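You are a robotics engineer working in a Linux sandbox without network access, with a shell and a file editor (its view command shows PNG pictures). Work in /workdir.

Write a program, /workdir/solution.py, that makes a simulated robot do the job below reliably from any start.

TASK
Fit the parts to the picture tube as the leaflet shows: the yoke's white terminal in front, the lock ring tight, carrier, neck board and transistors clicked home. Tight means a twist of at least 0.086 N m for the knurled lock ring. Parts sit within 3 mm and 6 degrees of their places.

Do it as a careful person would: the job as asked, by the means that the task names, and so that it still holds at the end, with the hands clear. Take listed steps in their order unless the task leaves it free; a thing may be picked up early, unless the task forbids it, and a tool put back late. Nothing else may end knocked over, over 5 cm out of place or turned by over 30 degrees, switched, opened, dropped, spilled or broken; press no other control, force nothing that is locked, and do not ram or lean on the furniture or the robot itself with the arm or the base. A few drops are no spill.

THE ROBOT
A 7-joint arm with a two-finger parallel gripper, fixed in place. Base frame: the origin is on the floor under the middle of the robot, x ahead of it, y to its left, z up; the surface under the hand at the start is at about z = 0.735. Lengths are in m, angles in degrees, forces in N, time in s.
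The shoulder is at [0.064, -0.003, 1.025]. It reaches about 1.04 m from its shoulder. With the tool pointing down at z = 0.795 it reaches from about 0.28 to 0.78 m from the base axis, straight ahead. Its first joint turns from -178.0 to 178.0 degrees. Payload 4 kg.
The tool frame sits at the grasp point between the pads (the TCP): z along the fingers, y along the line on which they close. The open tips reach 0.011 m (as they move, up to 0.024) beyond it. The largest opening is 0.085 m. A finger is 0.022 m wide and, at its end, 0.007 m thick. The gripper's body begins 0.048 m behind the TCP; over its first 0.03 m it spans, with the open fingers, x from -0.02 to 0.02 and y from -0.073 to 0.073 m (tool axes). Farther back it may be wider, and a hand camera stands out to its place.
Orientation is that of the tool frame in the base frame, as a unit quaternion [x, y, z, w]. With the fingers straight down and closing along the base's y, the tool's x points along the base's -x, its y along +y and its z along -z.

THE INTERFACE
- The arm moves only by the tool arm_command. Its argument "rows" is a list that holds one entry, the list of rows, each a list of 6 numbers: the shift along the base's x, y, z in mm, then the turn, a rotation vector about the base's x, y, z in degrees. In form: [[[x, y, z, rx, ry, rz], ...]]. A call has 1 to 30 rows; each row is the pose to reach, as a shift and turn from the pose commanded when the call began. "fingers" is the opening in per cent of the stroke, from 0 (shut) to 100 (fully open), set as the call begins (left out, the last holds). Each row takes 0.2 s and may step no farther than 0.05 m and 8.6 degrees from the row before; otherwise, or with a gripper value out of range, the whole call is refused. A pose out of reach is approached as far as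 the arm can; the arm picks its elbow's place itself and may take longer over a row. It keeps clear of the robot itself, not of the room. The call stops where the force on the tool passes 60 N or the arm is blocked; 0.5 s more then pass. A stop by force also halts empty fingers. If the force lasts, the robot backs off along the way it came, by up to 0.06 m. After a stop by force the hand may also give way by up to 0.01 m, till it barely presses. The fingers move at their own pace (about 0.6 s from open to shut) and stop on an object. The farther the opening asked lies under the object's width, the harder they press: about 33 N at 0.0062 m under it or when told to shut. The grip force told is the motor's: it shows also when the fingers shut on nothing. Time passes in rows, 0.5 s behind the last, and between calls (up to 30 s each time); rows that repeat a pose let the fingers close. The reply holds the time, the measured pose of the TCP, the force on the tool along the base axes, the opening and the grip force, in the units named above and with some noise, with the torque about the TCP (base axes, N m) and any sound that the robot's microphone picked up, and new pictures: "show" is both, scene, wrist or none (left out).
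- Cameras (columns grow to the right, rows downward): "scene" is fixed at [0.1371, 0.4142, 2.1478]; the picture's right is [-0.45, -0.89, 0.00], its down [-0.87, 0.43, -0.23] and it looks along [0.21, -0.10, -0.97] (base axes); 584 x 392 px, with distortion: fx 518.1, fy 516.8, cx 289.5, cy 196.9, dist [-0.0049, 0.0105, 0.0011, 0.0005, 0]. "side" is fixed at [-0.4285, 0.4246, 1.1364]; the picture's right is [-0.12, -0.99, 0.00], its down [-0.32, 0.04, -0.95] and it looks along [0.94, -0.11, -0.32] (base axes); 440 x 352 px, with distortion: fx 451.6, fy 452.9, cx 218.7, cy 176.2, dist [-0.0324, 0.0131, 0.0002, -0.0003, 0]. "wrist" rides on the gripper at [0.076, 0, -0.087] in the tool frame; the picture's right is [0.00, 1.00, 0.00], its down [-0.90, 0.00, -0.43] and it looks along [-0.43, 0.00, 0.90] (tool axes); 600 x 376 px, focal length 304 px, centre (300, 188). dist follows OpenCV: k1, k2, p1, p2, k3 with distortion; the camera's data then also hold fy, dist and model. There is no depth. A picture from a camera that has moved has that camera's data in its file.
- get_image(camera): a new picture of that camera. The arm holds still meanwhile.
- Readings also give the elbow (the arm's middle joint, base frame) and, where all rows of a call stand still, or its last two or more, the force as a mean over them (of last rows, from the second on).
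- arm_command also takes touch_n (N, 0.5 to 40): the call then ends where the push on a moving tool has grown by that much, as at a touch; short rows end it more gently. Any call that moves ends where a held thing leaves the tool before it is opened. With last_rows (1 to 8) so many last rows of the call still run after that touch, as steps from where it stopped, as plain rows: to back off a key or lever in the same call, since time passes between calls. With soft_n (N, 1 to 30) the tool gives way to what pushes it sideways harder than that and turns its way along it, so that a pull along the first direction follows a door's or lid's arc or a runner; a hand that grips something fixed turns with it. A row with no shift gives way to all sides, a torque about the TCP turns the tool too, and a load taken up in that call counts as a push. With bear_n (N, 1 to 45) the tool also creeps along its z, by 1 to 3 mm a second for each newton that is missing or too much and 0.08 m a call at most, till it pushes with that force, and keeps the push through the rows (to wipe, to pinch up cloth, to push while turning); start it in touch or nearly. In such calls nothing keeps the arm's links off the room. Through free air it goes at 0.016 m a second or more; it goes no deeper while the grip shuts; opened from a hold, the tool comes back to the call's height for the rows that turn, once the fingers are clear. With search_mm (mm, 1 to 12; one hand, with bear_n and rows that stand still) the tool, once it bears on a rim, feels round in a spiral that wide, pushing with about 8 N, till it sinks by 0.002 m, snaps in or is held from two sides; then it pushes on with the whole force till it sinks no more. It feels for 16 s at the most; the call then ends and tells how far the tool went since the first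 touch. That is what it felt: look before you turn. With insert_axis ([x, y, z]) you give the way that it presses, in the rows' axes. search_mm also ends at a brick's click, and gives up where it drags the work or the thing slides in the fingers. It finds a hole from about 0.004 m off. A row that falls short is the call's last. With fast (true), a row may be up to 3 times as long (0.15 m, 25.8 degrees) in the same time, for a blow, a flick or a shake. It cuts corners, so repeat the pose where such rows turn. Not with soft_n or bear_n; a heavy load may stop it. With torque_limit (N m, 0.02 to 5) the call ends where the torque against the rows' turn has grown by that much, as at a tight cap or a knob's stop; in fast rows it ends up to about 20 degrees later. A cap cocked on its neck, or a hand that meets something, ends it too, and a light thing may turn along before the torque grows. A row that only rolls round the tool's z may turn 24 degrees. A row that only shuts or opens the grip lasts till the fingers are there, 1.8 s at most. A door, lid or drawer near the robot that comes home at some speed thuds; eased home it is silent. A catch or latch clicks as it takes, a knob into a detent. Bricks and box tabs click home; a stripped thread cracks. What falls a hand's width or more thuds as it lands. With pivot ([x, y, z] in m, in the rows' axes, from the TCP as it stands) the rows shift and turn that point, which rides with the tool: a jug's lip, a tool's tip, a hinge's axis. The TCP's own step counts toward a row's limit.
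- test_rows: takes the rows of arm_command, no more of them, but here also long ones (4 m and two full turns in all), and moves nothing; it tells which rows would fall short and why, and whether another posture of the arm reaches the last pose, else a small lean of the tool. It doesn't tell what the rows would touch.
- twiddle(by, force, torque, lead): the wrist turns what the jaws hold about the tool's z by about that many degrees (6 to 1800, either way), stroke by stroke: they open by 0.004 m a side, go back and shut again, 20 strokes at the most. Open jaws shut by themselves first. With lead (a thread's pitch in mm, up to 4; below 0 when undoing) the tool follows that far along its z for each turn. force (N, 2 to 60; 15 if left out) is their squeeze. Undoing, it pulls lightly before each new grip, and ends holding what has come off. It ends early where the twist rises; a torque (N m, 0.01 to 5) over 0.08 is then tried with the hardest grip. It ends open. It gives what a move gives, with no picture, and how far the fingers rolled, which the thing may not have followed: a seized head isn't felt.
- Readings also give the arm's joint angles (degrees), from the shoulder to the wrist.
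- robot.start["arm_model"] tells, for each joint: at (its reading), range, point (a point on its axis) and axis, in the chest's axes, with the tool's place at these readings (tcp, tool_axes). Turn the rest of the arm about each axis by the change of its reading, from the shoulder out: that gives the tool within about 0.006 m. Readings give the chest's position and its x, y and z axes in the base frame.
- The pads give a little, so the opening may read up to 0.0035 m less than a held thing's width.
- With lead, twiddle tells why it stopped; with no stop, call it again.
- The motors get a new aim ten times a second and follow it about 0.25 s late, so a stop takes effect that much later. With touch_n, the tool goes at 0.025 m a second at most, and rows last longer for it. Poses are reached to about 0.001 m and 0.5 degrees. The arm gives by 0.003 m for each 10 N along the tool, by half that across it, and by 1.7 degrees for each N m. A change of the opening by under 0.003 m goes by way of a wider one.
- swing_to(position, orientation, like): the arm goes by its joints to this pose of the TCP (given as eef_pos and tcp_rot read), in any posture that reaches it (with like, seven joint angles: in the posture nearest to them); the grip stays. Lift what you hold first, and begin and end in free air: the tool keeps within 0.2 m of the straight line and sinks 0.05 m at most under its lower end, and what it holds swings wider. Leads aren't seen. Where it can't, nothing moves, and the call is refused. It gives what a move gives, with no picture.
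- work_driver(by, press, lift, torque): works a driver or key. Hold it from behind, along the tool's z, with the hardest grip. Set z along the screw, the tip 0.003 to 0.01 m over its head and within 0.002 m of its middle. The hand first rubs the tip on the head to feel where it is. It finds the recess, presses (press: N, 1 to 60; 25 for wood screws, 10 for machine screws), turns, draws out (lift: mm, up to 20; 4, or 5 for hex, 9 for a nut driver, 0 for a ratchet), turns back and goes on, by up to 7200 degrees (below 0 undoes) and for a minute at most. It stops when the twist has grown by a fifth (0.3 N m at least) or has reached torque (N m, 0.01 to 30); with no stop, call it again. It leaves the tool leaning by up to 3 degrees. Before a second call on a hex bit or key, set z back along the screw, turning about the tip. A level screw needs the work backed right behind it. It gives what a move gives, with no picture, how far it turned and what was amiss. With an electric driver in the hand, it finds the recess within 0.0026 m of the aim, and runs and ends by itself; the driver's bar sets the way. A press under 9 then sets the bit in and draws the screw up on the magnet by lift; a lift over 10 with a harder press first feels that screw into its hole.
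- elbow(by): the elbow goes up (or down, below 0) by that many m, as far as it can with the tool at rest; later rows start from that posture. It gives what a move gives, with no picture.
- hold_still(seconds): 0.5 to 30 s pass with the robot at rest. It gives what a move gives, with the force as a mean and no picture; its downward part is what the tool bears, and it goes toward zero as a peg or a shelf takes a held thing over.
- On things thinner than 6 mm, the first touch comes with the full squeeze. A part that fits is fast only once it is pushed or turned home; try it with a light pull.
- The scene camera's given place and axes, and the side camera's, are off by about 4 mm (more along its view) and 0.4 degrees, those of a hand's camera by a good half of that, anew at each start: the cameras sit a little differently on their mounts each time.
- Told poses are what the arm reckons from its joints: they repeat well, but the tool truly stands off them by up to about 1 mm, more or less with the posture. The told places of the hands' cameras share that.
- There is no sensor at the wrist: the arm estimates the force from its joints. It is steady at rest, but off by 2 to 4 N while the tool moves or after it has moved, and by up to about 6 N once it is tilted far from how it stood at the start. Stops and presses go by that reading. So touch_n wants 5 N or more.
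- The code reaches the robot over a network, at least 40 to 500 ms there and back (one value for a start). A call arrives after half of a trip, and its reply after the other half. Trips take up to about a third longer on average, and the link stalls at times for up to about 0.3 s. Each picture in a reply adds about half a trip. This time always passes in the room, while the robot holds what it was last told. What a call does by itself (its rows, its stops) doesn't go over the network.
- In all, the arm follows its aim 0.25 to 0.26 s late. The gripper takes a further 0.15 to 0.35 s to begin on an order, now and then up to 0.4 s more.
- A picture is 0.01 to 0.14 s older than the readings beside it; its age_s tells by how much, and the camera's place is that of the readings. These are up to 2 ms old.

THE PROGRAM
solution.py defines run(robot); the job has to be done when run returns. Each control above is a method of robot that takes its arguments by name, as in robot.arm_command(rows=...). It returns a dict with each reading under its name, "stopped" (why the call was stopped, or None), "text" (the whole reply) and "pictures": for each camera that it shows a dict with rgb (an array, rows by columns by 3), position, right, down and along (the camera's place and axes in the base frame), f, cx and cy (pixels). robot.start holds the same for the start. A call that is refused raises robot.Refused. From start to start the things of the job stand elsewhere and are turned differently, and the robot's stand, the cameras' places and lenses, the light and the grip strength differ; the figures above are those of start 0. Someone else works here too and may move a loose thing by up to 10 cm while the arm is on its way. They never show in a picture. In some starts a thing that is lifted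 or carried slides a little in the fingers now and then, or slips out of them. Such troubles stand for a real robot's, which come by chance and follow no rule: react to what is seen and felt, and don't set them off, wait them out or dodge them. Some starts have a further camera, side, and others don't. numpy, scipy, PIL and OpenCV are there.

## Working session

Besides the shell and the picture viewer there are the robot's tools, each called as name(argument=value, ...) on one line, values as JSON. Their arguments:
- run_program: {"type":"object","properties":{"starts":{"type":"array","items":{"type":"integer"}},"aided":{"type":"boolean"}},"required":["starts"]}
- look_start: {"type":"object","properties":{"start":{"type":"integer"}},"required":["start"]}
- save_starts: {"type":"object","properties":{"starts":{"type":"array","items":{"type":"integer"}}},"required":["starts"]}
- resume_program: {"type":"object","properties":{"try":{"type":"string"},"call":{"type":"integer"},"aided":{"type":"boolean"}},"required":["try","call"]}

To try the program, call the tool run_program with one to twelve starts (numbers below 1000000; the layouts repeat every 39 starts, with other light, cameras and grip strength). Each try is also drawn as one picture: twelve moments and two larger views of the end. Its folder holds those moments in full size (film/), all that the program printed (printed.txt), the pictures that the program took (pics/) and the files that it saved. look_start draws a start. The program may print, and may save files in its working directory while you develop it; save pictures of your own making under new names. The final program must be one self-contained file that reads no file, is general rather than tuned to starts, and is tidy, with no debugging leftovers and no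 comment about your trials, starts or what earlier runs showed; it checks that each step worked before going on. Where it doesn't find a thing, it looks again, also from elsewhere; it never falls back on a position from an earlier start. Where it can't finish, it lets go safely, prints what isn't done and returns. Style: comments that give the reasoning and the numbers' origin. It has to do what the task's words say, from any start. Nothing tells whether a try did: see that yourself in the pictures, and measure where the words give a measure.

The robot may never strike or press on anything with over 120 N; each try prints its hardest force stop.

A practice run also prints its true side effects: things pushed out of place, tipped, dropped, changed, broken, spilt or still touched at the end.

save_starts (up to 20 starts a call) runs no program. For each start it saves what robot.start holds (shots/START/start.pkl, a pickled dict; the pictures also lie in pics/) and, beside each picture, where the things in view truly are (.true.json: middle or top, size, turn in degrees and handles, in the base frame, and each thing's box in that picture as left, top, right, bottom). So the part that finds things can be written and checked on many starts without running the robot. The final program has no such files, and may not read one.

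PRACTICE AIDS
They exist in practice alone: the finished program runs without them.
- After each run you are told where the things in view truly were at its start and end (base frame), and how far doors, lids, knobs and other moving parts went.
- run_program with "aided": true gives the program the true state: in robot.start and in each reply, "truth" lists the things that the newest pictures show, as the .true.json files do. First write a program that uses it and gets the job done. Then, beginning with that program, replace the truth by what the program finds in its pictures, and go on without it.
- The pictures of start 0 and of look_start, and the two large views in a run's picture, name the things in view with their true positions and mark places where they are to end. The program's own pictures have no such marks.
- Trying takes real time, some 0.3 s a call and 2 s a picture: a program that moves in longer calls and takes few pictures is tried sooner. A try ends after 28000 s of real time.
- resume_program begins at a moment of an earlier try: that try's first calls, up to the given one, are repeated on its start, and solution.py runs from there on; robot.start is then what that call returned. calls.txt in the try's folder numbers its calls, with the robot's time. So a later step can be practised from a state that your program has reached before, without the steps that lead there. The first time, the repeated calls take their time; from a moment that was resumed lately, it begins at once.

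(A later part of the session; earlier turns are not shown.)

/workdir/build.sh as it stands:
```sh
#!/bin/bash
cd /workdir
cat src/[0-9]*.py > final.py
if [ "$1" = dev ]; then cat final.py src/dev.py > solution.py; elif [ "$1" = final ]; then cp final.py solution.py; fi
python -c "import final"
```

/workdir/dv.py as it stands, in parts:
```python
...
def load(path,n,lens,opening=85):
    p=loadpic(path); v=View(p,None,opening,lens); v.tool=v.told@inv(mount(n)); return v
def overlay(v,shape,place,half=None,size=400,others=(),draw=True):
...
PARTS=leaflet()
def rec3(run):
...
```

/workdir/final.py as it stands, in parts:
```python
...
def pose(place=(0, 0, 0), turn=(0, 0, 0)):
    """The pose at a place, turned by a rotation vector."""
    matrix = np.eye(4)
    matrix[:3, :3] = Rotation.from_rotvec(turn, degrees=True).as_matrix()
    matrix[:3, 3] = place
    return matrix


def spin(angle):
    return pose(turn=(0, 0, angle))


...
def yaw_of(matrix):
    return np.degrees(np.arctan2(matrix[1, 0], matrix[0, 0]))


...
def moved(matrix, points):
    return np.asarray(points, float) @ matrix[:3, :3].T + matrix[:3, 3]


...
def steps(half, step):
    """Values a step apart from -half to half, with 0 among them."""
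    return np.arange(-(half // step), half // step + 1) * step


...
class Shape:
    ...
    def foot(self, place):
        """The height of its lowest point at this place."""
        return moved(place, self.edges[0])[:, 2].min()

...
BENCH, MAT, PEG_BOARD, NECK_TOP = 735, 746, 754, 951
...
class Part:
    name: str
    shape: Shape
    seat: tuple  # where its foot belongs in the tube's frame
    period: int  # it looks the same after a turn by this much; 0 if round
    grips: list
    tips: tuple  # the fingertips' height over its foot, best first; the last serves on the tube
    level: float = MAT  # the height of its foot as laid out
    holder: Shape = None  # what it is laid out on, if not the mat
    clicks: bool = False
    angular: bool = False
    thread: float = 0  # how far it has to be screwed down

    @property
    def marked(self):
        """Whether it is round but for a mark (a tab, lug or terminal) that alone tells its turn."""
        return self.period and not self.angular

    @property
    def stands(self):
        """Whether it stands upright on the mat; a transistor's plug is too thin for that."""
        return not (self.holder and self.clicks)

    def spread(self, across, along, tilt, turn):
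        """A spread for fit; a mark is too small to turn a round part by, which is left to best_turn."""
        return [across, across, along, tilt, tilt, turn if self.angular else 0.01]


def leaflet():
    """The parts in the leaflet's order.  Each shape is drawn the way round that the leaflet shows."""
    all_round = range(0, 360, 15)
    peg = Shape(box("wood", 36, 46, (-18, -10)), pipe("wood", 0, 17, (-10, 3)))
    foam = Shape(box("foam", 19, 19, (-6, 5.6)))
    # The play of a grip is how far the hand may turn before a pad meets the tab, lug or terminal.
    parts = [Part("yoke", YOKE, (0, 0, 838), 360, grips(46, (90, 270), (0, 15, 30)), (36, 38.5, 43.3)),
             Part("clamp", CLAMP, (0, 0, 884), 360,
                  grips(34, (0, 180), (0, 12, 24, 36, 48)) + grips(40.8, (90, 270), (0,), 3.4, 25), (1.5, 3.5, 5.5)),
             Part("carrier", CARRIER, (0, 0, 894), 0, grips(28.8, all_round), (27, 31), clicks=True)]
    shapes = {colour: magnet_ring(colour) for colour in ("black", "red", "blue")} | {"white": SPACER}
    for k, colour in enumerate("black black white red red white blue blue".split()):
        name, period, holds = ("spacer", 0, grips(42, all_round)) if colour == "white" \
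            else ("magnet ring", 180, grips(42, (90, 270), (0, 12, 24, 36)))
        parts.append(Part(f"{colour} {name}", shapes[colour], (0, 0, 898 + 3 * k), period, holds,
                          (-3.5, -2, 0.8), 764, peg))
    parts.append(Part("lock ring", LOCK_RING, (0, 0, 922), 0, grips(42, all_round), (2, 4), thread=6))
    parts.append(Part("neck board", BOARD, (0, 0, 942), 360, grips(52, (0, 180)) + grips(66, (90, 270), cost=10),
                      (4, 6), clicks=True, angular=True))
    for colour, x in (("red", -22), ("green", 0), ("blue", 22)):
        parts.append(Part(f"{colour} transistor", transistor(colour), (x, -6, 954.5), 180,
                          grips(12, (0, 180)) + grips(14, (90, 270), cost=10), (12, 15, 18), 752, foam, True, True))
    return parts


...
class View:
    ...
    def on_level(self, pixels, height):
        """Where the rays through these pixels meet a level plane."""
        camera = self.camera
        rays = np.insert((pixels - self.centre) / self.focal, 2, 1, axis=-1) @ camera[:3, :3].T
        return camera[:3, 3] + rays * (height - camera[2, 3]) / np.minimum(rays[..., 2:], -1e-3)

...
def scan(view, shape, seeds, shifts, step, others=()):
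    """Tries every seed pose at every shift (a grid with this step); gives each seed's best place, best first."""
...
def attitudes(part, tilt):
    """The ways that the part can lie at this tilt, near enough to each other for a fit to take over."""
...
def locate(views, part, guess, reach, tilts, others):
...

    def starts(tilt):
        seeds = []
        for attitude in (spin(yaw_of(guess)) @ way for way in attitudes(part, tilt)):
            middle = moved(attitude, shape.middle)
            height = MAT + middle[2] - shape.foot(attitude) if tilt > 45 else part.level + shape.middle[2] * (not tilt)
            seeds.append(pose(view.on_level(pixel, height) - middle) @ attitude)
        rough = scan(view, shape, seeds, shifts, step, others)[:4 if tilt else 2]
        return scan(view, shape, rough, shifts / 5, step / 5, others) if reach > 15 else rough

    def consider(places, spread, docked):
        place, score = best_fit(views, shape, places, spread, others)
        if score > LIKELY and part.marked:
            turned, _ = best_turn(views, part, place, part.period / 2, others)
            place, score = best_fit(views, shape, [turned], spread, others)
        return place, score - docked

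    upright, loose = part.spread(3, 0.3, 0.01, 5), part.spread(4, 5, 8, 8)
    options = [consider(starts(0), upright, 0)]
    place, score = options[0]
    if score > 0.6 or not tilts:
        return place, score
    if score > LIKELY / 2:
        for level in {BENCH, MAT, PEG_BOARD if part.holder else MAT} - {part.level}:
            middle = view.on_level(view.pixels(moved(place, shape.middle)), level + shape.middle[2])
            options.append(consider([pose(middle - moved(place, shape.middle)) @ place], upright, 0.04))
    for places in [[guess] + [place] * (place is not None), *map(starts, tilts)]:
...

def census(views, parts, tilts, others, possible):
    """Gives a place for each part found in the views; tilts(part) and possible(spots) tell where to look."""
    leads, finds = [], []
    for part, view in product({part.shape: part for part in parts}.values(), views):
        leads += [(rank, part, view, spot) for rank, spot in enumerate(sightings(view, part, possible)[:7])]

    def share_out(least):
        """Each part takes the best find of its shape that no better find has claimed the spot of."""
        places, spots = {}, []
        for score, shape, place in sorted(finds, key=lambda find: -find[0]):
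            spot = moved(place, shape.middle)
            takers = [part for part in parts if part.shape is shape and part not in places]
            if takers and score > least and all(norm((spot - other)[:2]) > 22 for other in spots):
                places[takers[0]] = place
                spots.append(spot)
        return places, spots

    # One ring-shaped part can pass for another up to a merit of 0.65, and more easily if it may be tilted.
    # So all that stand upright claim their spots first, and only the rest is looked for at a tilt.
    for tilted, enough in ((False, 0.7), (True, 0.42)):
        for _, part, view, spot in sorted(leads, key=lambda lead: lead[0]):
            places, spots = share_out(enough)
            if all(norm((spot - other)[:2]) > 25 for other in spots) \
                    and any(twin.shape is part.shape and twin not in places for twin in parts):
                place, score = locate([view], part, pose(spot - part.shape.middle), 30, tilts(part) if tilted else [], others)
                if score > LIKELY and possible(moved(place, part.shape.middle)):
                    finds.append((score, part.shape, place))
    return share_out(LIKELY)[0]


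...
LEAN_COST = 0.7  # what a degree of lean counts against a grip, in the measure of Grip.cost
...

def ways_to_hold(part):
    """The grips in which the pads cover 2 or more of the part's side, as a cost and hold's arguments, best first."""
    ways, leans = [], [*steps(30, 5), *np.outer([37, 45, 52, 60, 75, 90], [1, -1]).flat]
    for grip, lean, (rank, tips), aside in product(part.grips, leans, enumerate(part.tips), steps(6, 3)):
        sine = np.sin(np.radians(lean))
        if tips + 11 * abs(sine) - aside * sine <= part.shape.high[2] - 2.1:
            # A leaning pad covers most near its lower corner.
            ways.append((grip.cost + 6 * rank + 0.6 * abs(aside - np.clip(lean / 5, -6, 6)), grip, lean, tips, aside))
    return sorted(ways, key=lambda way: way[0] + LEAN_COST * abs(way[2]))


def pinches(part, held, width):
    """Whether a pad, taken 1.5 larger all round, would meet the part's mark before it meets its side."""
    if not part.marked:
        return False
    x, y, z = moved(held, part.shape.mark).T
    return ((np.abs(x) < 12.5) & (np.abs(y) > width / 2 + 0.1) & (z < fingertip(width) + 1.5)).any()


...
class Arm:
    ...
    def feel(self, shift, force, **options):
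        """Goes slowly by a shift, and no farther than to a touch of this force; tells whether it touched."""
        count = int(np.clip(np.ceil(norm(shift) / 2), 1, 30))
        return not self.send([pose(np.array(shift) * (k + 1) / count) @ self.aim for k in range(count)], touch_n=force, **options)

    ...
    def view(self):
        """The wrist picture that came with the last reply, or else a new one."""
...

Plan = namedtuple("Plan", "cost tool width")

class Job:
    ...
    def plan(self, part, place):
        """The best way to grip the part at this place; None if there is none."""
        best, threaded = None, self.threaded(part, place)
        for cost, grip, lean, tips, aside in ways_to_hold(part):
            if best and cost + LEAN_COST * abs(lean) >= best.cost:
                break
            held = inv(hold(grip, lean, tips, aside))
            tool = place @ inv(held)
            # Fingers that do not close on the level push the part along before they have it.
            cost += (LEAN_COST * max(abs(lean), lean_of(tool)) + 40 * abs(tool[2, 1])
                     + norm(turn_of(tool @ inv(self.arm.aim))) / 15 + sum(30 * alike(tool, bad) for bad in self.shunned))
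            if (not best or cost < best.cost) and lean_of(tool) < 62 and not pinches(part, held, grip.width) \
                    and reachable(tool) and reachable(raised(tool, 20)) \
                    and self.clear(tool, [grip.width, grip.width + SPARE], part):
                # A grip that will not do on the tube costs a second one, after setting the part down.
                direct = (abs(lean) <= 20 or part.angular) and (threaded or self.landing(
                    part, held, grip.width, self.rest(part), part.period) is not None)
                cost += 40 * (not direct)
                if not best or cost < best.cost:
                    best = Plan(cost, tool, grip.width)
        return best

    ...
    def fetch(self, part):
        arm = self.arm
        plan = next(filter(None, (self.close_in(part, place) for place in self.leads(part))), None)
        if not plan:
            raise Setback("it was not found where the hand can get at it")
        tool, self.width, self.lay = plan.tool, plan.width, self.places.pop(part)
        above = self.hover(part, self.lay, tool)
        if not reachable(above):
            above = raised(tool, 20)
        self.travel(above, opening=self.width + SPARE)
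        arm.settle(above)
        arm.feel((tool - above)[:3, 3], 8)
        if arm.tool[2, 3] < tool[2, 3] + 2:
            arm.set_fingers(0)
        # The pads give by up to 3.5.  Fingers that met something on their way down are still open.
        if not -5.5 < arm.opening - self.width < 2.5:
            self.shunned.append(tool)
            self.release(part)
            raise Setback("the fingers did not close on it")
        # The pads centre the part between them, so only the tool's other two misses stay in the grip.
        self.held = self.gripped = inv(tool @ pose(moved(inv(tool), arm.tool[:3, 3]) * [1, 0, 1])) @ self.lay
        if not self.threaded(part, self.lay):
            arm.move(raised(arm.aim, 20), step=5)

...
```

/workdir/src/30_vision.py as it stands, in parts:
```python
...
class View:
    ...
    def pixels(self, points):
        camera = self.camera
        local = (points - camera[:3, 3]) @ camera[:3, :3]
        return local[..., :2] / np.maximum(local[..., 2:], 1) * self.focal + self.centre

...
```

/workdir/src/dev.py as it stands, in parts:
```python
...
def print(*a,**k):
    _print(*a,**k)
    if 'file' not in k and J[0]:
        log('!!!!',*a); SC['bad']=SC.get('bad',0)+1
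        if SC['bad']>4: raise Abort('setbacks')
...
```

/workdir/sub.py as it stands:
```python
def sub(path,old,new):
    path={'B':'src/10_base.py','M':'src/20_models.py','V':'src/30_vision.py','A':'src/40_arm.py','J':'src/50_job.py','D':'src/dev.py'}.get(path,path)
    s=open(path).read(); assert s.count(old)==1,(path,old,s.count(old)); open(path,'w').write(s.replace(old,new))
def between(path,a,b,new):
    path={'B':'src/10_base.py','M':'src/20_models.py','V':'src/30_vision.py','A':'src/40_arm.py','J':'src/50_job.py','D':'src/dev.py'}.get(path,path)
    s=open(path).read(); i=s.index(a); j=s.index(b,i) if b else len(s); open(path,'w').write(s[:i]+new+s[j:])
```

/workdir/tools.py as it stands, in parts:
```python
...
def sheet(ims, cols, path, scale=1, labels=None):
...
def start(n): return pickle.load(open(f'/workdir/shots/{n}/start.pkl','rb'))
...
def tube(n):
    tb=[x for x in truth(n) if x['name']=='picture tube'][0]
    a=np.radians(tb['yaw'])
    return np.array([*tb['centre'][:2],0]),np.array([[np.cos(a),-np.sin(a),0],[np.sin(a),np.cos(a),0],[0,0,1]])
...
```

```bash
cd /workdir; cat > tmp/e.py <<'EOF'
from sub import *
between('V','    def starts(tilt):','    def consider(','''    def starts(tilt, level=MAT):
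        seeds = []
        for attitude in (spin(yaw_of(guess)) @ way for way in attitudes(part, tilt)):
            middle = moved(attitude, shape.middle)
            height = level + middle[2] - shape.foot(attitude) if tilt > 45 else level + shape.middle[2] * (not tilt)
            seeds.append(pose(view.on_level(pixel, height) - middle) @ attitude)
        rough = scan(view, shape, seeds, shifts, step, others)[:4 if tilt else 2]
        return scan(view, shape, rough, shifts / 5, step / 5, others) if reach > 15 else rough

''')
between('V','    options = [consider(starts(0), upright, 0)]','def census','''    options = [consider(starts(0, part.level), upright, 0)]
    place, score = options[0]
    if score > 0.6 or not tilts:
        return place, score
    if part.stands:
        levels = {BENCH, MAT, PEG_BOARD if part.holder else MAT} - {part.level}
        options += [consider(starts(0, level), upright, 0.04 / len(views)) for level in levels]
    for places in [[guess] + [place] * (place is not None), *map(starts, tilts)]:
        options.append(consider(places, loose, 0.1 / len(views)))
    return max(options, key=lambda option: option[1])


''')
between('A','def ways_to_hold(part):','def pinches','''def ways_to_hold(part):
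    """All grips, best first: their cost, how much of the part's side the pads cover, and hold's arguments."""
    ways, leans = [], [*steps(30, 5), *np.outer([37, 45, 52, 60, 75, 90], [1, -1]).flat]
    for grip, lean, (rank, tips), aside in product(part.grips, leans, enumerate(part.tips), steps(6, 3)):
        sine = np.sin(np.radians(lean))
        cover = part.shape.high[2] - (tips + 11 * abs(sine) - aside * sine)
        # Pads that cover under 3 tend to ride up over the part; 6 leaves room for the arm's and the camera's errors.
        if cover > 1.7:
            cost = grip.cost + 6 * rank + 0.6 * abs(aside) + 5 * max(6 - cover, 0)
            ways.append((cost, cover, grip, lean, tips, aside))
    return sorted(ways, key=lambda way: way[0] + LEAN_COST * abs(way[3]))


''')
sub('M','(36, 38.5, 43.3)','(36, 38.5)')
sub('M',"best first; the last serves on the tube","best first")
sub('J','"cost tool width"','"cost tool width cover"')
sub('J','for cost, grip, lean, tips, aside in ways_to_hold','for cost, cover, grip, lean, tips, aside in ways_to_hold')
sub('J','Plan(cost, tool, grip.width)','Plan(cost, tool, grip.width, cover)')
sub('J','''        arm.feel((tool - above)[:3, 3], 8)
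''','''        # A ring that lies flat is only caught with the fingertips bearing on the ground; 2.3 lower makes that 4 N.
        arm.feel((tool - above)[:3, 3] - [0, 0, 2.3 * (plan.cover < 3)], 8)
''')
EOF
PYTHONPATH=. python tmp/e.py; ./build.sh dev; cat > t29.py <<'EOF'
# planner on true layouts
from dv import *
import final, sys, types
def job_of(n):
    s=tools.start(n); T=json.load(open(f'shots/{n}/pics/000_scene.true.json')) if False else None
EOF
ls shots | head -50 | tr '\n' ' '; ls shots/4 shots/4/pics; grep -n "def " tools.py; grep -ln "Job.__new__" t*.py
```

```text
0 1 10 11 12 13 14 15 16 17 18 19 2 20 21 22 23 24 25 26 27 28 29 3 30 31 32 33 34 35 36 37 38 4 5 6 7 8 9 shots/4:
pics
start.pkl

shots/4/pics:
000_scene.json
000_scene.png
000_scene.true.json
000_side.json
000_side.png
000_side.true.json
000_wrist.json
000_wrist.png
000_wrist.true.json
3:def sheet(ims, cols, path, scale=1, labels=None):
14:def start(n): return pickle.load(open(f'/workdir/shots/{n}/start.pkl','rb'))
15:def truth(n,cam='scene'): return json.load(open(f'/workdir/shots/{n}/pics/000_{cam}.true.json'))['things']
16:def ray(p,uv):
22:def proj(p,X):
29:def tri(obs):
34:def onz(p,uv,z):
37:def tube(n):
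41:def loadpic(path):
t23.py
t27.py
t28.py
```

run_program(starts=[43,45,58,62,67,74,75,49], aided=true)

```text
start 43: the program ran to its end; ended at 947 s after 293 calls; force stops 0; side effects: none; picture: runs/024_start43/film.png
truly, at the start (base frame, m): picture tube middle [0.408, 0.451, 0.848], turned -45.0 degrees; deflection yoke middle [0.482, 0.263, 0.769], turned -80.0 degrees; yoke clamp middle [0.693, 0.118, 0.748], turned -179.0 degrees; black magnet ring middle [0.213, 0.694, 0.765], turned -45.0 degrees; black magnet ring middle [0.199, 0.581, 0.765], turned -45.0 degrees; white spacer ring middle [0.1, 0.68, 0.765], turned -45.0 degrees; red magnet ring middle [0.312, 0.596, 0.765], turned -45.0 degrees; red magnet ring middle [0.15, 0.631, 0.765], turned -45.0 degrees; white spacer ring middle [0.263, 0.645, 0.765], turned -45.0 degrees; blue magnet ring middle [0.249, 0.532, 0.765], turned -45.0 degrees; blue magnet ring middle [0.164, 0.744, 0.765], turned -45.0 degrees; ring carrier middle [0.555, 0.219, 0.767], turned -45.0 degrees; knurled lock ring middle [0.605, 0.293, 0.751], turned 134.0 degrees; neck board middle [0.685, 0.234, 0.757], turned 92.0 degrees; red gun transistor middle [0.643, 0.17, 0.765], turned -45.0 degrees; green gun transistor middle [0.59, 0.116, 0.765], turned -45.0 degrees
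truly, at the end (base frame, m): picture tube middle [0.408, 0.451, 0.848], turned -45.0 degrees; deflection yoke middle [0.409, 0.451, 0.861], turned -45.0 degrees; yoke clamp middle [0.411, 0.448, 0.889], turned -46.0 degrees; black magnet ring middle [0.408, 0.45, 0.9], turned -45.0 degrees; black magnet ring middle [0.408, 0.45, 0.903], turned -45.0 degrees; white spacer ring middle [0.408, 0.451, 0.906], turned -135.0 degrees; red magnet ring middle [0.408, 0.451, 0.909], turned -45.0 degrees; red magnet ring middle [0.408, 0.451, 0.912], turned -45.0 degrees; white spacer ring middle [0.408, 0.451, 0.915], turned -45.0 degrees; blue magnet ring middle [0.408, 0.451, 0.921], turned -45.0 degrees; blue magnet ring middle [0.408, 0.451, 0.918], turned -45.0 degrees; ring carrier middle [0.408, 0.451, 0.915], turned 45.0 degrees; knurled lock ring middle [0.408, 0.451, 0.927], turned 123.0 degrees; neck board middle [0.408, 0.451, 0.953], turned -45.0 degrees; red gun transistor middle [0.388, 0.462, 0.968], turned 135.0 degrees; green gun transistor middle [0.404, 0.447, 0.968], turned -44.0 degrees

start 45: the program ran to its end; ended at 1090 s after 341 calls; force stops 0; side effects: none; picture: runs/024_start45/film.png
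truly, at the start (base frame, m): picture tube middle [0.443, 0.345, 0.848], turned -45.0 degrees; deflection yoke middle [0.518, 0.157, 0.769], turned -80.0 degrees; yoke clamp middle [0.724, 0.262, 0.749], turned 166.0 degrees; black magnet ring middle [0.249, 0.588, 0.765], turned -45.0 degrees; black magnet ring middle [0.235, 0.475, 0.765], turned -45.0 degrees; white spacer ring middle [0.136, 0.574, 0.765], turned -45.0 degrees; red magnet ring middle [0.348, 0.489, 0.765], turned -45.0 degrees; red magnet ring middle [0.185, 0.525, 0.765], turned -45.0 degrees; white spacer ring middle [0.298, 0.539, 0.765], turned -45.0 degrees; blue magnet ring middle [0.284, 0.426, 0.765], turned -45.0 degrees; blue magnet ring middle [0.199, 0.638, 0.765], turned -45.0 degrees; ring carrier middle [0.59, 0.113, 0.767], turned -45.0 degrees; knurled lock ring middle [0.665, 0.187, 0.751], turned -45.0 degrees; neck board middle [0.755, 0.112, 0.757], turned 121.0 degrees; red gun transistor middle [0.679, 0.064, 0.765], turned -45.0 degrees; green gun transistor middle [0.625, 0.01, 0.765], turned -45.0 degrees
truly, at the end (base frame, m): picture tube middle [0.443, 0.345, 0.848], turned -45.0 degrees; deflection yoke middle [0.443, 0.345, 0.861], turned -45.0 degrees; yoke clamp middle [0.446, 0.342, 0.889], turned -43.0 degrees; black magnet ring middle [0.444, 0.344, 0.9], turned -45.0 degrees; black magnet ring middle [0.444, 0.344, 0.903], turned -45.0 degrees; white spacer ring middle [0.443, 0.344, 0.906], turned -45.0 degrees; red magnet ring middle [0.443, 0.345, 0.912], turned -46.0 degrees; red magnet ring middle [0.443, 0.345, 0.909], turned -46.0 degrees; white spacer ring middle [0.444, 0.344, 0.915], turned -44.0 degrees; blue magnet ring middle [0.443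, 0.345, 0.918], turned -44.0 degrees; blue magnet ring middle [0.444, 0.344, 0.921], turned -45.0 degrees; ring carrier middle [0.443, 0.345, 0.915], turned 45.0 degrees; knurled lock ring middle [0.443, 0.345, 0.927], turned -56.0 degrees; neck board middle [0.443, 0.345, 0.953], turned -45.0 degrees; red gun transistor middle [0.423, 0.356, 0.968], turned -45.0 degrees; green gun transistor middle [0.439, 0.34, 0.968], turned 135.0 degrees
clamp: a pose was out of reach
blue transistor: the fingers did not close on it
blue transistor: it needs a new grip
blue transistor: it needs a new grip
blue transistor: it needs a new grip
blue transistor: it needs a new grip
ABORT setbacks

start 58: the program ran to its end; ended at 920 s after 302 calls; force stops 0; side effects: none; picture: runs/024_start58/film.png
truly, at the start (base frame, m): picture tube middle [0.543, 0.383, 0.848], turned -45.0 degrees; deflection yoke middle [0.618, 0.196, 0.769], turned -80.0 degrees; yoke clamp middle [0.882, 0.204, 0.751], turned -180.0 degrees; black magnet ring middle [0.348, 0.626, 0.765], turned -45.0 degrees; black magnet ring middle [0.334, 0.513, 0.765], turned -45.0 degrees; white spacer ring middle [0.235, 0.612, 0.765], turned -45.0 degrees; red magnet ring middle [0.447, 0.528, 0.765], turned -45.0 degrees; red magnet ring middle [0.285, 0.563, 0.765], turned -45.0 degrees; white spacer ring middle [0.398, 0.577, 0.765], turned -45.0 degrees; blue magnet ring middle [0.384, 0.464, 0.765], turned -45.0 degrees; blue magnet ring middle [0.298, 0.676, 0.765], turned -45.0 degrees; ring carrier middle [0.691, 0.151, 0.767], turned -45.0 degrees; knurled lock ring middle [0.765, 0.226, 0.751], turned -45.0 degrees; neck board middle [0.833, 0.157, 0.757], turned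 -45.0 degrees; red gun transistor middle [0.779, 0.103, 0.765], turned -45.0 degrees; green gun transistor middle [0.726, 0.049, 0.765], turned -45.0 degrees
truly, at the end (base frame, m): picture tube middle [0.543, 0.383, 0.848], turned -45.0 degrees; deflection yoke middle [0.544, 0.383, 0.861], turned -44.0 degrees; yoke clamp middle [0.545, 0.38, 0.889], turned -48.0 degrees; black magnet ring middle [0.544, 0.383, 0.9], turned -46.0 degrees; black magnet ring middle [0.544, 0.383, 0.903], turned -46.0 degrees; white spacer ring middle [0.543, 0.383, 0.906], turned -45.0 degrees; red magnet ring middle [0.543, 0.383, 0.909], turned -43.0 degrees; red magnet ring middle [0.544, 0.383, 0.912], turned -45.0 degrees; white spacer ring middle [0.543, 0.383, 0.915], turned -45.0 degrees; blue magnet ring middle [0.543, 0.383, 0.921], turned -45.0 degrees; blue magnet ring middle [0.543, 0.384, 0.918], turned -46.0 degrees; ring carrier middle [0.543, 0.383, 0.915], turned -120.0 degrees; knurled lock ring middle [0.543, 0.383, 0.927], turned -31.0 degrees; neck board middle [0.543, 0.383, 0.953], turned -45.0 degrees; red gun transistor middle [0.524, 0.394, 0.968], turned -44.0 degrees; green gun transistor middle [0.539, 0.379, 0.968], turned 135.0 degrees

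start 62: the program ran to its end; ended at 1100 s after 357 calls; force stops 0; side effects: none; picture: runs/024_start62/film.png
truly, at the start (base frame, m): picture tube middle [0.507, -0.07, 0.848], turned -90.0 degrees; deflection yoke middle [0.427, -0.255, 0.769], turned -125.0 degrees; yoke clamp middle [0.641, -0.34, 0.751], turned 40.0 degrees; black magnet ring middle [0.542, 0.24, 0.765], turned -90.0 degrees; black magnet ring middle [0.452, 0.17, 0.765], turned -90.0 degrees; white spacer ring middle [0.452, 0.31, 0.765], turned -90.0 degrees; red magnet ring middle [0.542, 0.1, 0.765], turned -90.0 degrees; red magnet ring middle [0.452, 0.24, 0.765], turned -90.0 degrees; white spacer ring middle [0.542, 0.17, 0.765], turned -90.0 degrees; blue magnet ring middle [0.452, 0.1, 0.765], turned -90.0 degrees; blue magnet ring middle [0.542, 0.31, 0.765], turned -90.0 degrees; ring carrier middle [0.447, -0.338, 0.767], turned -90.0 degrees; knurled lock ring middle [0.552, -0.338, 0.751], turned -90.0 degrees; neck board middle [0.565, -0.437, 0.757], turned -79.0 degrees; red gun transistor middle [0.475, -0.435, 0.765], turned -90.0 degrees; green gun transistor middle [0.399, -0.435, 0.765], turned -90.0 degrees
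truly, at the end (base frame, m): picture tube middle [0.507, -0.07, 0.848], turned -90.0 degrees; deflection yoke middle [0.508, -0.07, 0.861], turned -90.0 degrees; yoke clamp middle [0.507, -0.074, 0.889], turned -92.0 degrees; black magnet ring middle [0.507, -0.071, 0.9], turned -90.0 degrees; black magnet ring middle [0.507, -0.07, 0.903], turned -90.0 degrees; white spacer ring middle [0.507, -0.07, 0.906], turned -105.0 degrees; red magnet ring middle [0.508, -0.07, 0.909], turned -89.0 degrees; red magnet ring middle [0.508, -0.07, 0.912], turned 91.0 degrees; white spacer ring middle [0.507, -0.07, 0.915], turned -106.0 degrees; blue magnet ring middle [0.508, -0.07, 0.921], turned -90.0 degrees; blue magnet ring middle [0.507, -0.071, 0.918], turned -91.0 degrees; ring carrier middle [0.507, -0.07, 0.915], turned -90.0 degrees; knurled lock ring middle [0.507, -0.07, 0.927], turned -117.0 degrees; neck board middle [0.507, -0.07, 0.953], turned -90.0 degrees; red gun transistor middle [0.501, -0.048, 0.968], turned -91.0 degrees; green gun transistor middle [0.501, -0.07, 0.968], turned -90.0 degrees
black magnet ring: it needs a new grip
red magnet ring: it needs a new grip

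start 67: the program ran to its end; ended at 969 s after 284 calls; force stops 0; side effects: none; picture: runs/024_start67/film.png
truly, at the start (base frame, m): picture tube middle [0.535, 0.388, 0.848], turned -45.0 degrees; deflection yoke middle [0.61, 0.201, 0.769], turned -80.0 degrees; yoke clamp middle [0.831, 0.061, 0.747], turned -83.0 degrees; black magnet ring middle [0.339, 0.631, 0.765], turned -45.0 degrees; black magnet ring middle [0.325, 0.518, 0.765], turned -45.0 degrees; white spacer ring middle [0.226, 0.616, 0.765], turned -45.0 degrees; red magnet ring middle [0.438, 0.533, 0.765], turned -45.0 degrees; red magnet ring middle [0.276, 0.567, 0.765], turned -45.0 degrees; white spacer ring middle [0.389, 0.582, 0.765], turned -45.0 degrees; blue magnet ring middle [0.375, 0.469, 0.765], turned -45.0 degrees; blue magnet ring middle [0.289, 0.68, 0.765], turned -45.0 degrees; ring carrier middle [0.683, 0.157, 0.767], turned -45.0 degrees; knurled lock ring middle [0.757, 0.232, 0.751], turned -45.0 degrees; neck board middle [0.826, 0.163, 0.757], turned -45.0 degrees; red gun transistor middle [0.771, 0.109, 0.765], turned -45.0 degrees; green gun transistor middle [0.718, 0.055, 0.765], turned -45.0 degrees
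truly, at the end (base frame, m): picture tube middle [0.535, 0.388, 0.848], turned -45.0 degrees; deflection yoke middle [0.535, 0.388, 0.861], turned -45.0 degrees; yoke clamp middle [0.538, 0.385, 0.889], turned -41.0 degrees; black magnet ring middle [0.535, 0.388, 0.9], turned -45.0 degrees; black magnet ring middle [0.535, 0.388, 0.903], turned -42.0 degrees; white spacer ring middle [0.534, 0.388, 0.906], turned 45.0 degrees; red magnet ring middle [0.535, 0.388, 0.912], turned -45.0 degrees; red magnet ring middle [0.535, 0.388, 0.909], turned -45.0 degrees; white spacer ring middle [0.534, 0.388, 0.915], turned -44.0 degrees; blue magnet ring middle [0.535, 0.389, 0.921], turned -45.0 degrees; blue magnet ring middle [0.535, 0.389, 0.918], turned -45.0 degrees; ring carrier middle [0.535, 0.388, 0.915], turned -45.0 degrees; knurled lock ring middle [0.535, 0.388, 0.927], turned -40.0 degrees; neck board middle [0.535, 0.388, 0.953], turned -44.0 degrees; red gun transistor middle [0.515, 0.399, 0.968], turned -44.0 degrees; green gun transistor middle [0.531, 0.384, 0.968], turned 136.0 degrees

start 74: the program ran to its end; ended at 777 s after 255 calls; force stops 0; side effects: none; picture: runs/024_start74/film.png
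truly, at the start (base frame, m): picture tube middle [0.443, 0.415, 0.848], turned -45.0 degrees; deflection yoke middle [0.518, 0.228, 0.769], turned -80.0 degrees; yoke clamp middle [0.818, 0.192, 0.751], turned -147.0 degrees; black magnet ring middle [0.249, 0.659, 0.765], turned -45.0 degrees; black magnet ring middle [0.235, 0.546, 0.765], turned -45.0 degrees; white spacer ring middle [0.136, 0.645, 0.765], turned -45.0 degrees; red magnet ring middle [0.348, 0.56, 0.765], turned -45.0 degrees; red magnet ring middle [0.185, 0.595, 0.765], turned -45.0 degrees; white spacer ring middle [0.298, 0.61, 0.765], turned -45.0 degrees; blue magnet ring middle [0.284, 0.496, 0.765], turned -45.0 degrees; blue magnet ring middle [0.199, 0.709, 0.765], turned -45.0 degrees; ring carrier middle [0.59, 0.183, 0.767], turned -45.0 degrees; knurled lock ring middle [0.682, 0.248, 0.751], turned -36.0 degrees; neck board middle [0.733, 0.189, 0.757], turned -45.0 degrees; red gun transistor middle [0.679, 0.134, 0.765], turned -45.0 degrees; green gun transistor middle [0.625, 0.081, 0.765], turned -45.0 degrees
truly, at the end (base frame, m): picture tube middle [0.443, 0.415, 0.848], turned -45.0 degrees; deflection yoke middle [0.444, 0.415, 0.861], turned -45.0 degrees; yoke clamp middle [0.446, 0.412, 0.889], turned -45.0 degrees; black magnet ring middle [0.443, 0.415, 0.9], turned -45.0 degrees; black magnet ring middle [0.443, 0.415, 0.903], turned -45.0 degrees; white spacer ring middle [0.443, 0.415, 0.906], turned -119.0 degrees; red magnet ring middle [0.443, 0.415, 0.909], turned -45.0 degrees; red magnet ring middle [0.443, 0.415, 0.912], turned -45.0 degrees; white spacer ring middle [0.443, 0.415, 0.915], turned -45.0 degrees; blue magnet ring middle [0.444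, 0.415, 0.921], turned -45.0 degrees; blue magnet ring middle [0.443, 0.415, 0.918], turned -45.0 degrees; ring carrier middle [0.443, 0.415, 0.915], turned 45.0 degrees; knurled lock ring middle [0.443, 0.415, 0.927], turned -45.0 degrees; neck board middle [0.443, 0.415, 0.953], turned -45.0 degrees; red gun transistor middle [0.423, 0.426, 0.968], turned 135.0 degrees; green gun transistor middle [0.439, 0.411, 0.968], turned -45.0 degrees

start 75: the program ran to its end; ended at 1052 s after 347 calls; force stops 0; side effects: none; picture: runs/024_start75/film.png
truly, at the start (base frame, m): picture tube middle [0.514, 0.274, 0.848], turned -45.0 degrees; deflection yoke middle [0.588, 0.087, 0.769], turned -80.0 degrees; yoke clamp middle [0.866, 0.085, 0.751], turned 52.0 degrees; black magnet ring middle [0.319, 0.518, 0.765], turned -45.0 degrees; black magnet ring middle [0.305, 0.405, 0.765], turned -45.0 degrees; white spacer ring middle [0.206, 0.504, 0.765], turned -45.0 degrees; red magnet ring middle [0.418, 0.419, 0.765], turned -45.0 degrees; red magnet ring middle [0.256, 0.454, 0.765], turned -45.0 degrees; white spacer ring middle [0.369, 0.468, 0.765], turned -45.0 degrees; blue magnet ring middle [0.355, 0.355, 0.765], turned -45.0 degrees; blue magnet ring middle [0.27, 0.567, 0.765], turned -45.0 degrees; ring carrier middle [0.661, 0.042, 0.767], turned -45.0 degrees; knurled lock ring middle [0.735, 0.116, 0.751], turned -45.0 degrees; neck board middle [0.804, 0.048, 0.757], turned -45.0 degrees; red gun transistor middle [0.75, -0.007, 0.765], turned -45.0 degrees; green gun transistor middle [0.696, -0.061, 0.765], turned -45.0 degrees
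truly, at the end (base frame, m): picture tube middle [0.514, 0.274, 0.848], turned -45.0 degrees; deflection yoke middle [0.514, 0.274, 0.861], turned -44.0 degrees; yoke clamp middle [0.517, 0.271, 0.889], turned -45.0 degrees; black magnet ring middle [0.515, 0.274, 0.9], turned -45.0 degrees; black magnet ring middle [0.515, 0.274, 0.903], turned -45.0 degrees; white spacer ring middle [0.515, 0.275, 0.906], turned 31.0 degrees; red magnet ring middle [0.514, 0.274, 0.909], turned -44.0 degrees; white spacer ring middle [0.515, 0.274, 0.915], turned -60.0 degrees; blue magnet ring middle [0.514, 0.274, 0.921], turned -45.0 degrees; blue magnet ring middle [0.514, 0.275, 0.918], turned -46.0 degrees; ring carrier middle [0.514, 0.274, 0.915], turned 30.0 degrees; knurled lock ring middle [0.514, 0.274, 0.927], turned -71.0 degrees; neck board middle [0.514, 0.274, 0.953], turned -45.0 degrees; red gun transistor middle [0.495, 0.285, 0.968], turned -45.0 degrees; green gun transistor middle [0.51, 0.27, 0.968], turned -45.0 degrees; blue gun transistor middle [0.526, 0.254, 0.968], turned -45.0 degrees
neck board: stopped in row 9: the held thing left the tool; the commanded pose is now the measured one
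neck board: it does not sit right
neck board: it needs a new grip

start 49: the program ran to its end; ended at 673 s after 229 calls; force stops 0; side effects: none; picture: runs/024_start49/film.png
truly, at the start (base frame, m): picture tube middle [0.507, -0.02, 0.848], turned -90.0 degrees; deflection yoke middle [0.427, -0.205, 0.769], turned -125.0 degrees; yoke clamp middle [0.393, -0.453, 0.75], turned 38.0 degrees; black magnet ring middle [0.542, 0.29, 0.765], turned -90.0 degrees; black magnet ring middle [0.452, 0.22, 0.765], turned -90.0 degrees; white spacer ring middle [0.452, 0.36, 0.765], turned -90.0 degrees; red magnet ring middle [0.542, 0.15, 0.765], turned -90.0 degrees; red magnet ring middle [0.452, 0.29, 0.765], turned -90.0 degrees; white spacer ring middle [0.542, 0.22, 0.765], turned -90.0 degrees; blue magnet ring middle [0.452, 0.15, 0.765], turned -90.0 degrees; blue magnet ring middle [0.542, 0.36, 0.765], turned -90.0 degrees; ring carrier middle [0.447, -0.288, 0.767], turned -90.0 degrees; knurled lock ring middle [0.565, -0.285, 0.751], turned 172.0 degrees; neck board middle [0.552, -0.385, 0.757], turned -90.0 degrees; red gun transistor middle [0.475, -0.385, 0.765], turned -90.0 degrees; green gun transistor middle [0.399, -0.385, 0.765], turned -90.0 degrees
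truly, at the end (base frame, m): picture tube middle [0.507, -0.02, 0.848], turned -90.0 degrees; deflection yoke middle [0.508, -0.02, 0.861], turned -90.0 degrees; yoke clamp middle [0.507, -0.023, 0.889], turned -90.0 degrees; black magnet ring middle [0.507, -0.02, 0.9], turned -90.0 degrees; black magnet ring middle [0.507, -0.02, 0.903], turned -90.0 degrees; white spacer ring middle [0.508, -0.02, 0.906], turned -90.0 degrees; red magnet ring middle [0.507, -0.02, 0.909], turned -91.0 degrees; red magnet ring middle [0.507, -0.02, 0.912], turned -90.0 degrees; white spacer ring middle [0.507, -0.02, 0.915], turned -90.0 degrees; blue magnet ring middle [0.508, -0.02, 0.921], turned -90.0 degrees; blue magnet ring middle [0.507, -0.02, 0.918], turned -91.0 degrees; ring carrier middle [0.507, -0.02, 0.915], turned 0.0 degrees; knurled lock ring middle [0.507, -0.02, 0.927], turned 162.0 degrees; neck board middle [0.552, -0.385, 0.757], turned -90.0 degrees; red gun transistor middle [0.475, -0.385, 0.765], turned -90.0 degrees; green gun transistor middle [0.399, -0.385, 0.765], turned -90.0 degrees
lock ring: a pose was out of reach
lock ring: a pose was out of reach
lock ring: a pose was out of reach
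lock ring: a pose was out of reach
lock ring: a pose was out of reach
ABORT setbacks
```

```bash
cd /workdir; sed -n '/== lock/,$p' runs/024_start49/log.txt | cut -c1-170 | head -24; echo; sed -n '/== clamp/,/== carrier/p' runs/024_start45/log.txt | cut -c1-150 | grep -v turn| head -14;  echo; sed -n '/== blue tr/,$p' runs/024_start45/log.txt | cut -c1-160 | head -40
```

```text
 514.6 == lock ring
 514.6   plan c0 w42 lean 0 roll 30 inpart [ 0.   0.  24.6] y-0.0 t0.0 0.0s
 519.3   locate#55 1 10 [265.6  56.6 745.9] y89.8 t0.0 0.7 [0.7] ERR[ 0.3 -1.  -0.1] y-0.1 truetilt 0
 519.3   plan c0 w42 lean 0 roll 30 inpart [ 0.   0.  24.6] y-0.0 t0.0 0.0s
 533.1   fetched w 41.1 J [-32  51  -5  76   5  54  26]
 537.3   in_hand#56 True change [-0.2  0.3 -0.1] y-0.0 t0.5 [0.51, 0.52] ERR[ 0.2 -0.4  0.4] y-0.0 truetilt 0
 545.8   release at [ 0.2 -0.4  5.8] y89.9 t0.2 F [-2.2, -1.7, 3.3]
 550.0   inspect#57 True [-0. -0.  6.] y-0.0 t0.0 [0.27, 0.72] ERR[-0.2  0.2  0. ] y0.1 truetilt 0
 583.1      > fingers rolled: 360.0
 616.1      > fingers rolled: 360.0
 649.1      > fingers rolled: 360.0
 661.3      > fingers rolled: 11.0
 661.3      > STOP the twist at the wrist rose to the torque asked for w 60.1 F [-2.8, -1.3, 1.2] at [ -0.2   1.3 950. ]
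 661.3   release at - F [-2.8, -1.3, 1.2]
 668.4      > out of reach, approached as far as the arm can: row 9 (row 9: joint 6, 7 at its end (1 is at the shoulder); short by 0.001 m and 6.0 degrees)
 668.4 !!!! lock ring: a pose was out of reach
 669.4      > out of reach, approached as far as the arm can: row 2 (row 2: joint 6, 7 at its end (1 is at the shoulder); short by 0.001 m and 6.0 degrees)
 669.4 !!!! lock ring: a pose was out of reach
 670.4      > out of reach, approached as far as the arm can: row 2 (row 2: joint 6, 7 at its end (1 is at the shoulder); short by 0.001 m and 6.0 degrees)
 670.4 !!!! lock ring: a pose was out of reach
 671.5      > out of reach, approached as far as the arm can: row 2 (row 2: joint 6, 7 at its end (1 is at the shoulder); short by 0.001 m and 6.0 degrees)
 671.5 !!!! lock ring: a pose was out of reach
 672.5      > out of reach, approached as far as the arm can: row 2 (row 2: joint 6, 7 at its end (1 is at the shoulder); short by 0.001 m and 6.0 degrees)
 672.5 !!!! lock ring: a pose was out of reach

 105.7 == clamp
 105.7   plan c99 w34 lean 15 roll 2 inpart [10.6  4.7 26.8] y-156.0 t37.0 0.8s
 113.6   locate#12 1 10 [260.1 139.6 741.5] y-145.9 t19.3 0.61 [0.32, 0.34, 0.6, 0.71, 0.69, 0.71] ERR[-0.4 -2.2 10.5] y3.1 truetilt 32
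 121.2   locate#13 2 6 [259.9 138.3 742.8] y-147.0 t31.5 0.59 [0.19, 0.16, 0.61, 0.64, 0.59, 0.64] ERR[-0.6 -3.5 11.8] y2.0 truetilt 32
 121.2   plan c93 w34 lean 10 roll 9 inpart [ 7.5  5.4 26.8] y-144.0 t37.0 0.7s
 143.0   fetched w 32.3 J [26 66  5 43  2 64  6]
 151.7      > out of reach, approached as far as the arm can: row 7 (row 7: joint 6 at its end (1 is at the shoulder); short by 0.006 m and 3.0 degree
 151.7 !!!! clamp: a pose was out of reach
 153.1   in_hand#14 True change [-1.4  1.3 -1.6] y-3.1 t5.2 [0.51, 0.65] ERR[-1.7 -0.2  0.6] y-1.1 truetilt 1
 154.9   in_hand#15 True change [-0.1  0.2 -0. ] y-0.0 t0.6 [0.63, 0.65] ERR[-0.8 -0.3  2.7] y-1.0 truetilt 5
 154.9     track [ 0.7  0.7 -0. ] y-0.0 t0.0 [0.82]
 163.7   in_hand#16 True change [0.2 0.1 0.1] y0.0 t0.2 [0.57, 0.47] ERR[-0.7  0.2  1.1] y-2.0 truetilt 2
 163.7   release at [-0.7 -0.6  1.1] y-0.0 t0.4 F [-2.7, -1.0, 5.9]
 178.6     track [-0.7 -1.  -0. ] y0.0 t0.0 [0.78]

 794.7 == blue transistor
 794.7   plan c6 w12 lean 0 roll -47 inpart [ 0.   0.  36.3] y180.0 t0.0 0.0s
 800.4   locate#66 1 10 [365.3 -57.3 752. ] y178.9 t0.0 0.4 [0.4] 
 800.4   plan c0 w12 lean 0 roll -50 inpart [ 0.   0.  36.3] y180.0 t0.0 0.0s
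 801.8   locate#67 1 10 [369.7 -49.6 752. ] y179.1 t0.0 0.32 [0.32] 
 801.8   locate#67 2 6 [369.5 -57.1 751.9] y-177.2 t0.0 0.31 [0.31] 
 801.8   plan c0 w12 lean 0 roll -46 inpart [ 0.  -0.  36.3] y180.0 t0.0 0.0s
 809.8   release at - F [0.6, 0.7, 2.2]
 812.7 !!!! blue transistor: the fingers did not close on it
 827.0 stock: missing [] 6s
 827.0   plan c2 w12 lean 0 roll 38 inpart [ 0.   0.  36.3] y-0.0 t0.0 0.0s
 837.5   locate#71 1 10 [366.2 -72.  761.9] y-177.3 t89.4 0.55 [0.42, 0.48, 0.36, 0.65] 
 847.1   locate#72 2 6 [366.1 -71.2 763.4] y-177.5 t88.6 0.62 [0.23, 0.67, 0.16, 0.28] 
 847.1   plan c119 w14 lean 2 roll -137 inpart [ 0.  20.2 23. ] y105.4 t90.0 0.3s
 854.9   locate#73 1 10 [366.  -71.8 763.6] y-177.8 t90.0 0.5 [0.34, 0.6, 0.42, 0.49] 
 854.9   locate#73 3 6 [366.1 -71.3 763.3] y-177.6 t88.6 0.6 [0.29, 0.63, 0.2, 0.35] 
 854.9   plan c115 w14 lean 2 roll -137 inpart [ 0.  20.2 23. ] y87.9 t90.0 0.2s
 872.3   fetched w 14.1 J [  32   66   65   71  -59   76 -103]
 878.1   in_hand#74 True change [ 1.9 -1.  -0.2] y0.1 t0.8 [0.55, 0.56] 
 886.2   release at [ 250.1  -52.5 -203. ] y-102.1 t88.9 F [0.3, 0.3, 3.3]
 889.9   set down [272.1 -58.5 751.6] y-102.1 t88.9
 889.9 !!!! blue transistor: it needs a new grip
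 895.9   swing J [39 20 -3 75  1 84  3]
 895.9   plan c70 w14 lean 37 roll 107 inpart [-0.  21.  35.6] y-90.0 t52.0 0.3s
 900.6   locate#75 1 10 [272. -58. 751.] y-102.8 t87.3 0.57 [0.19, 0.67, 0.43, 0.64] 
 908.6   locate#76 2 6 [271.7 -58.2 750.4] y-102.5 t88.0 0.52 [0.18, 0.57, 0.27, 0.42] 
 908.6   plan c117 w14 lean 28 roll -73 inpart [ 0.  22.5 33.7] y90.0 t60.0 0.3s
 915.8   locate#77 1 10 [271.3 -58.3 751.8] y-101.8 t93.4 0.49 [0.32, 0.59, 0.47, 0.59] 
 915.8   locate#77 3 6 [271.5 -58.2 750.4] y-102.3 t88.6 0.54 [0.2, 0.58, 0.38, 0.57] 
 915.8   plan c116 w14 lean 29 roll -73 inpart [ 0.  22.5 33.7] y90.0 t60.0 0.5s
 934.9   fetched w 14.3 J [ 50  50  31  95   9  36 -94]
 935.9   in_hand#78 True change [ 1.2 -0.6 -0.2] y-0.1 t0.8 [0.58, 0.59] 
 943.9   release at [ 230.1  -52.6 -203.5] y-100.2 t88.6 F [-1.5, 0.3, 5.8]
 946.9   set down [252.1 -58.6 751.7] y-100.2 t88.6
 946.9 !!!! blue transistor: it needs a new grip
 946.9   plan c76 w14 lean 37 roll 107 inpart [ 0.  21.  35.6] y-90.0 t52.0 0.3s
 954.8   locate#79 1 10 [252.5 -58.6 751.1] y-100.7 t89.6 0.55 [0.21, 0.65, 0.31, 0.64] 
 962.7   locate#80 2 6 [252.5 -58.4 751.8] y-100.7 t90.5 0.55 [0.21, 0.6, 0.32, 0.59] 
 962.7   plan c117 w14 lean 2 roll -71 inpart [ 0.  20.2 23. ] y98.9 t90.0 0.4s
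 966.9   locate#81 1 10 [252.1 -58.4 751.7] y-100.7 t92.8 0.43 [0.24, 0.52, 0.38, 0.53] 
```

```bash
cd /workdir; cat > t26.py <<'EOF'
from dv import *
V=rec3('024_start45'); p=PARTS[15]
ims=[]
for k,v in enumerate(V[:70]):
    if k in (6,7) or k>=59 and v.tag in('close_in',):
        P=v.tube@pose((365,-71,752)); px=v.pixels(moved(P,p.shape.middle))
        if 0<px[0]<600 and 0<px[1]<376: ims.append(overlay(v,p.shape,P,half=50 if k>7 else 25,size=240,draw=False)); print(k,v.tag,v.n)
sheet(ims[:8],4,'tmp/a.png')
EOF
python t26.py; tail -12 runs/024_start49/calls.txt | cut -c1-200; sed -n '/== red tr/,/== blue tr/p' runs/024_start45/log.txt | grep -E "plan|fetched|locate" | cut -c1-150
```

```text
6 look_down 0
7 look_down 0
60 close_in 13
63 close_in 14
66 close_in 15
67 close_in 15
218 583.1 s twiddle
219 616.1 s twiddle
220 649.1 s twiddle
221 661.3 s twiddle
222 663.0 s arm_command
223 664.4 s arm_command
224 665.6 s arm_command
225 668.4 s arm_command
226 669.4 s arm_command
227 670.4 s arm_command
228 671.5 s arm_command
229 672.5 s arm_command
 717.4   plan c6 w12 lean 0 roll -49 inpart [ 0.   0.  36.3] y180.0 t0.0 0.0s
 723.1   locate#60 1 10 [365.4 -32.2 752. ] y-179.4 t0.0 0.62 [0.62] ERR[-0.  -1.1  0. ] y0.6 truetilt 0
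 723.1   plan c0 w12 lean 0 roll -50 inpart [ 0.   0.  36.3] y180.0 t0.0 0.0s
 732.8   fetched w 12.1 J [ 10  55   8  63  -8  62 -45]
 751.1   plan c6 w12 lean 0 roll 133 inpart [ 0.   0.  36.3] y-0.0 t0.0 0.0s
 760.3   locate#63 1 10 [ 364.1 -108.6  752. ] y179.8 t0.0 0.59 [0.59] ERR[-1.4 -0.3  0. ] y-0.2 truetilt 0
 760.3   plan c0 w12 lean 0 roll 134 inpart [ 0.   0.  36.3] y0.0 t0.0 0.0s
 769.7   fetched w 12.1 J [-12  51 -25  77  24  57 117]
```

View /workdir/tmp/a.png

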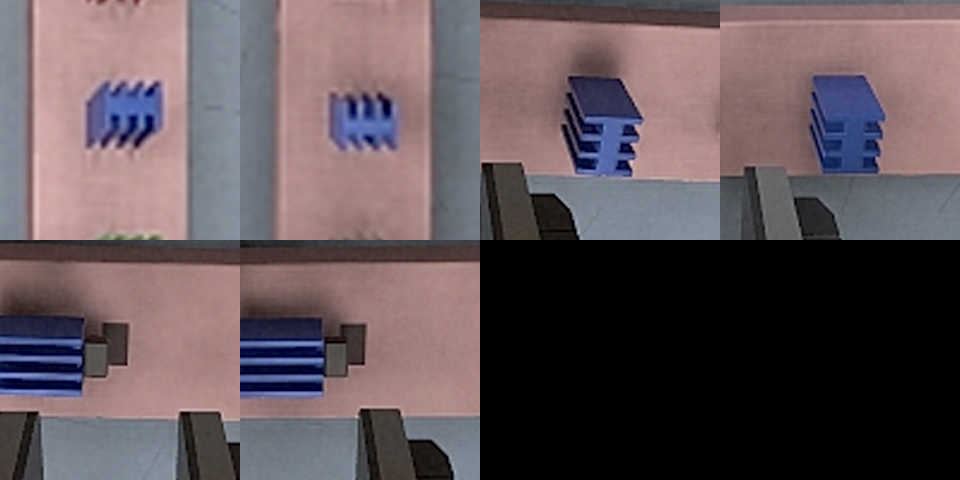

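```bash
cd /workdir; cat > t26.py <<'EOF'
from dv import *
import pickle
s=tools.start(10)['arm_model']
for j in s['joints'] if 'joints' in s else s: print(j if not isinstance(j,dict) else {k:j[k] for k in ('at','range')})
EOF
python t26.py; grep -E "fetched|swing" runs/024_start49/log.txt | cut -c1-100; for r in 43 58 62 74; do sed -n '/== lock/,/== red tr/p' runs/024_start$r/log.txt | grep -E "rolled|fetched|swing" | tr -s ' ' | tr '\n' ';'; echo; done
cat > solution.py <<'EOF'
def run(robot):
    print(robot.start['joint angles'],robot.start['eef_pos'],robot.start['tcp_rot'])
EOF
```

```text
at
range
point
axis
slides
tcp
tool_axes
   8.9   swing J [-12  20 -13  78   4  82  -1]
  71.4   swing J [-18  11 -18  88   3  81   0]
  83.9   fetched w 46.0 J [-32  32  -4 110   3  38  -9]
 144.5   fetched w 32.5 J [-67  67 -23  48  10  86 134]
 191.7   fetched w 28.9 J [-30  39  11  98 -10  44 -44]
 227.5   fetched w 42.1 J [ 25  49 -11  80  11  53 -39]
 264.0   fetched w 42.1 J [ 21  38 -13 105  13  38 -41]
 311.9   fetched w 42.1 J [ 35  46 -13  86  12  50 -52]
 355.4   fetched w 42.1 J [ 10  43 -11  93  10  45 -26]
 392.8   fetched w 42.1 J [ 28  41 -14  97  13  43 -48]
 429.4   fetched w 42.1 J [ 18  45 -11  87  10  48 -32]
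 461.6   fetched w 42.1 J [ 31  53 -12  70  11  58 -44]
 498.2   fetched w 42.1 J [ 13  35 -12 111  12  35 -32]
 533.1   fetched w 41.1 J [-32  51  -5  76   5  54  26]
 602.8 fetched w 42.0 J [25 56 -6 65 6 59 14]; 664.9 > fingers rolled: 360.0; 698.1 > fingers rolled: 360.0; 732.8 > fingers rolled: 360.0; 750.0 > fingers rolled: 1.0; 761.5 > fingers rolled: 1.0; 788.3 fetched w 52.2 J [ 15 64 -16 48 15 69 65];
 595.5 fetched w 41.7 J [ 23 72 22 30 -22 75 3]; 649.0 > fingers rolled: 360.0; 682.4 > fingers rolled: 360.0; 714.9 > fingers rolled: 360.0; 737.7 > fingers rolled: 2.0; 765.6 fetched w 65.9 J [ 3 71 -13 36 0 58 40];
 782.3 fetched w 42.0 J [-42 54 -14 71 14 56 26]; 833.5 > fingers rolled: 360.0; 866.1 > fingers rolled: 360.0; 900.0 > fingers rolled: 360.0; 912.5 > fingers rolled: 2.0; 946.1 fetched w 52.1 J [-31 64 29 50 -28 71 -25];
 470.9 fetched w 41.2 J [22 64 0 47 0 69 23]; 517.9 > fingers rolled: 360.0; 550.9 > fingers rolled: 360.0; 583.5 > fingers rolled: 360.0; 605.8 > fingers rolled: 12.0; 633.7 fetched w 51.9 J [ 11 71 -22 33 21 78 113];
```

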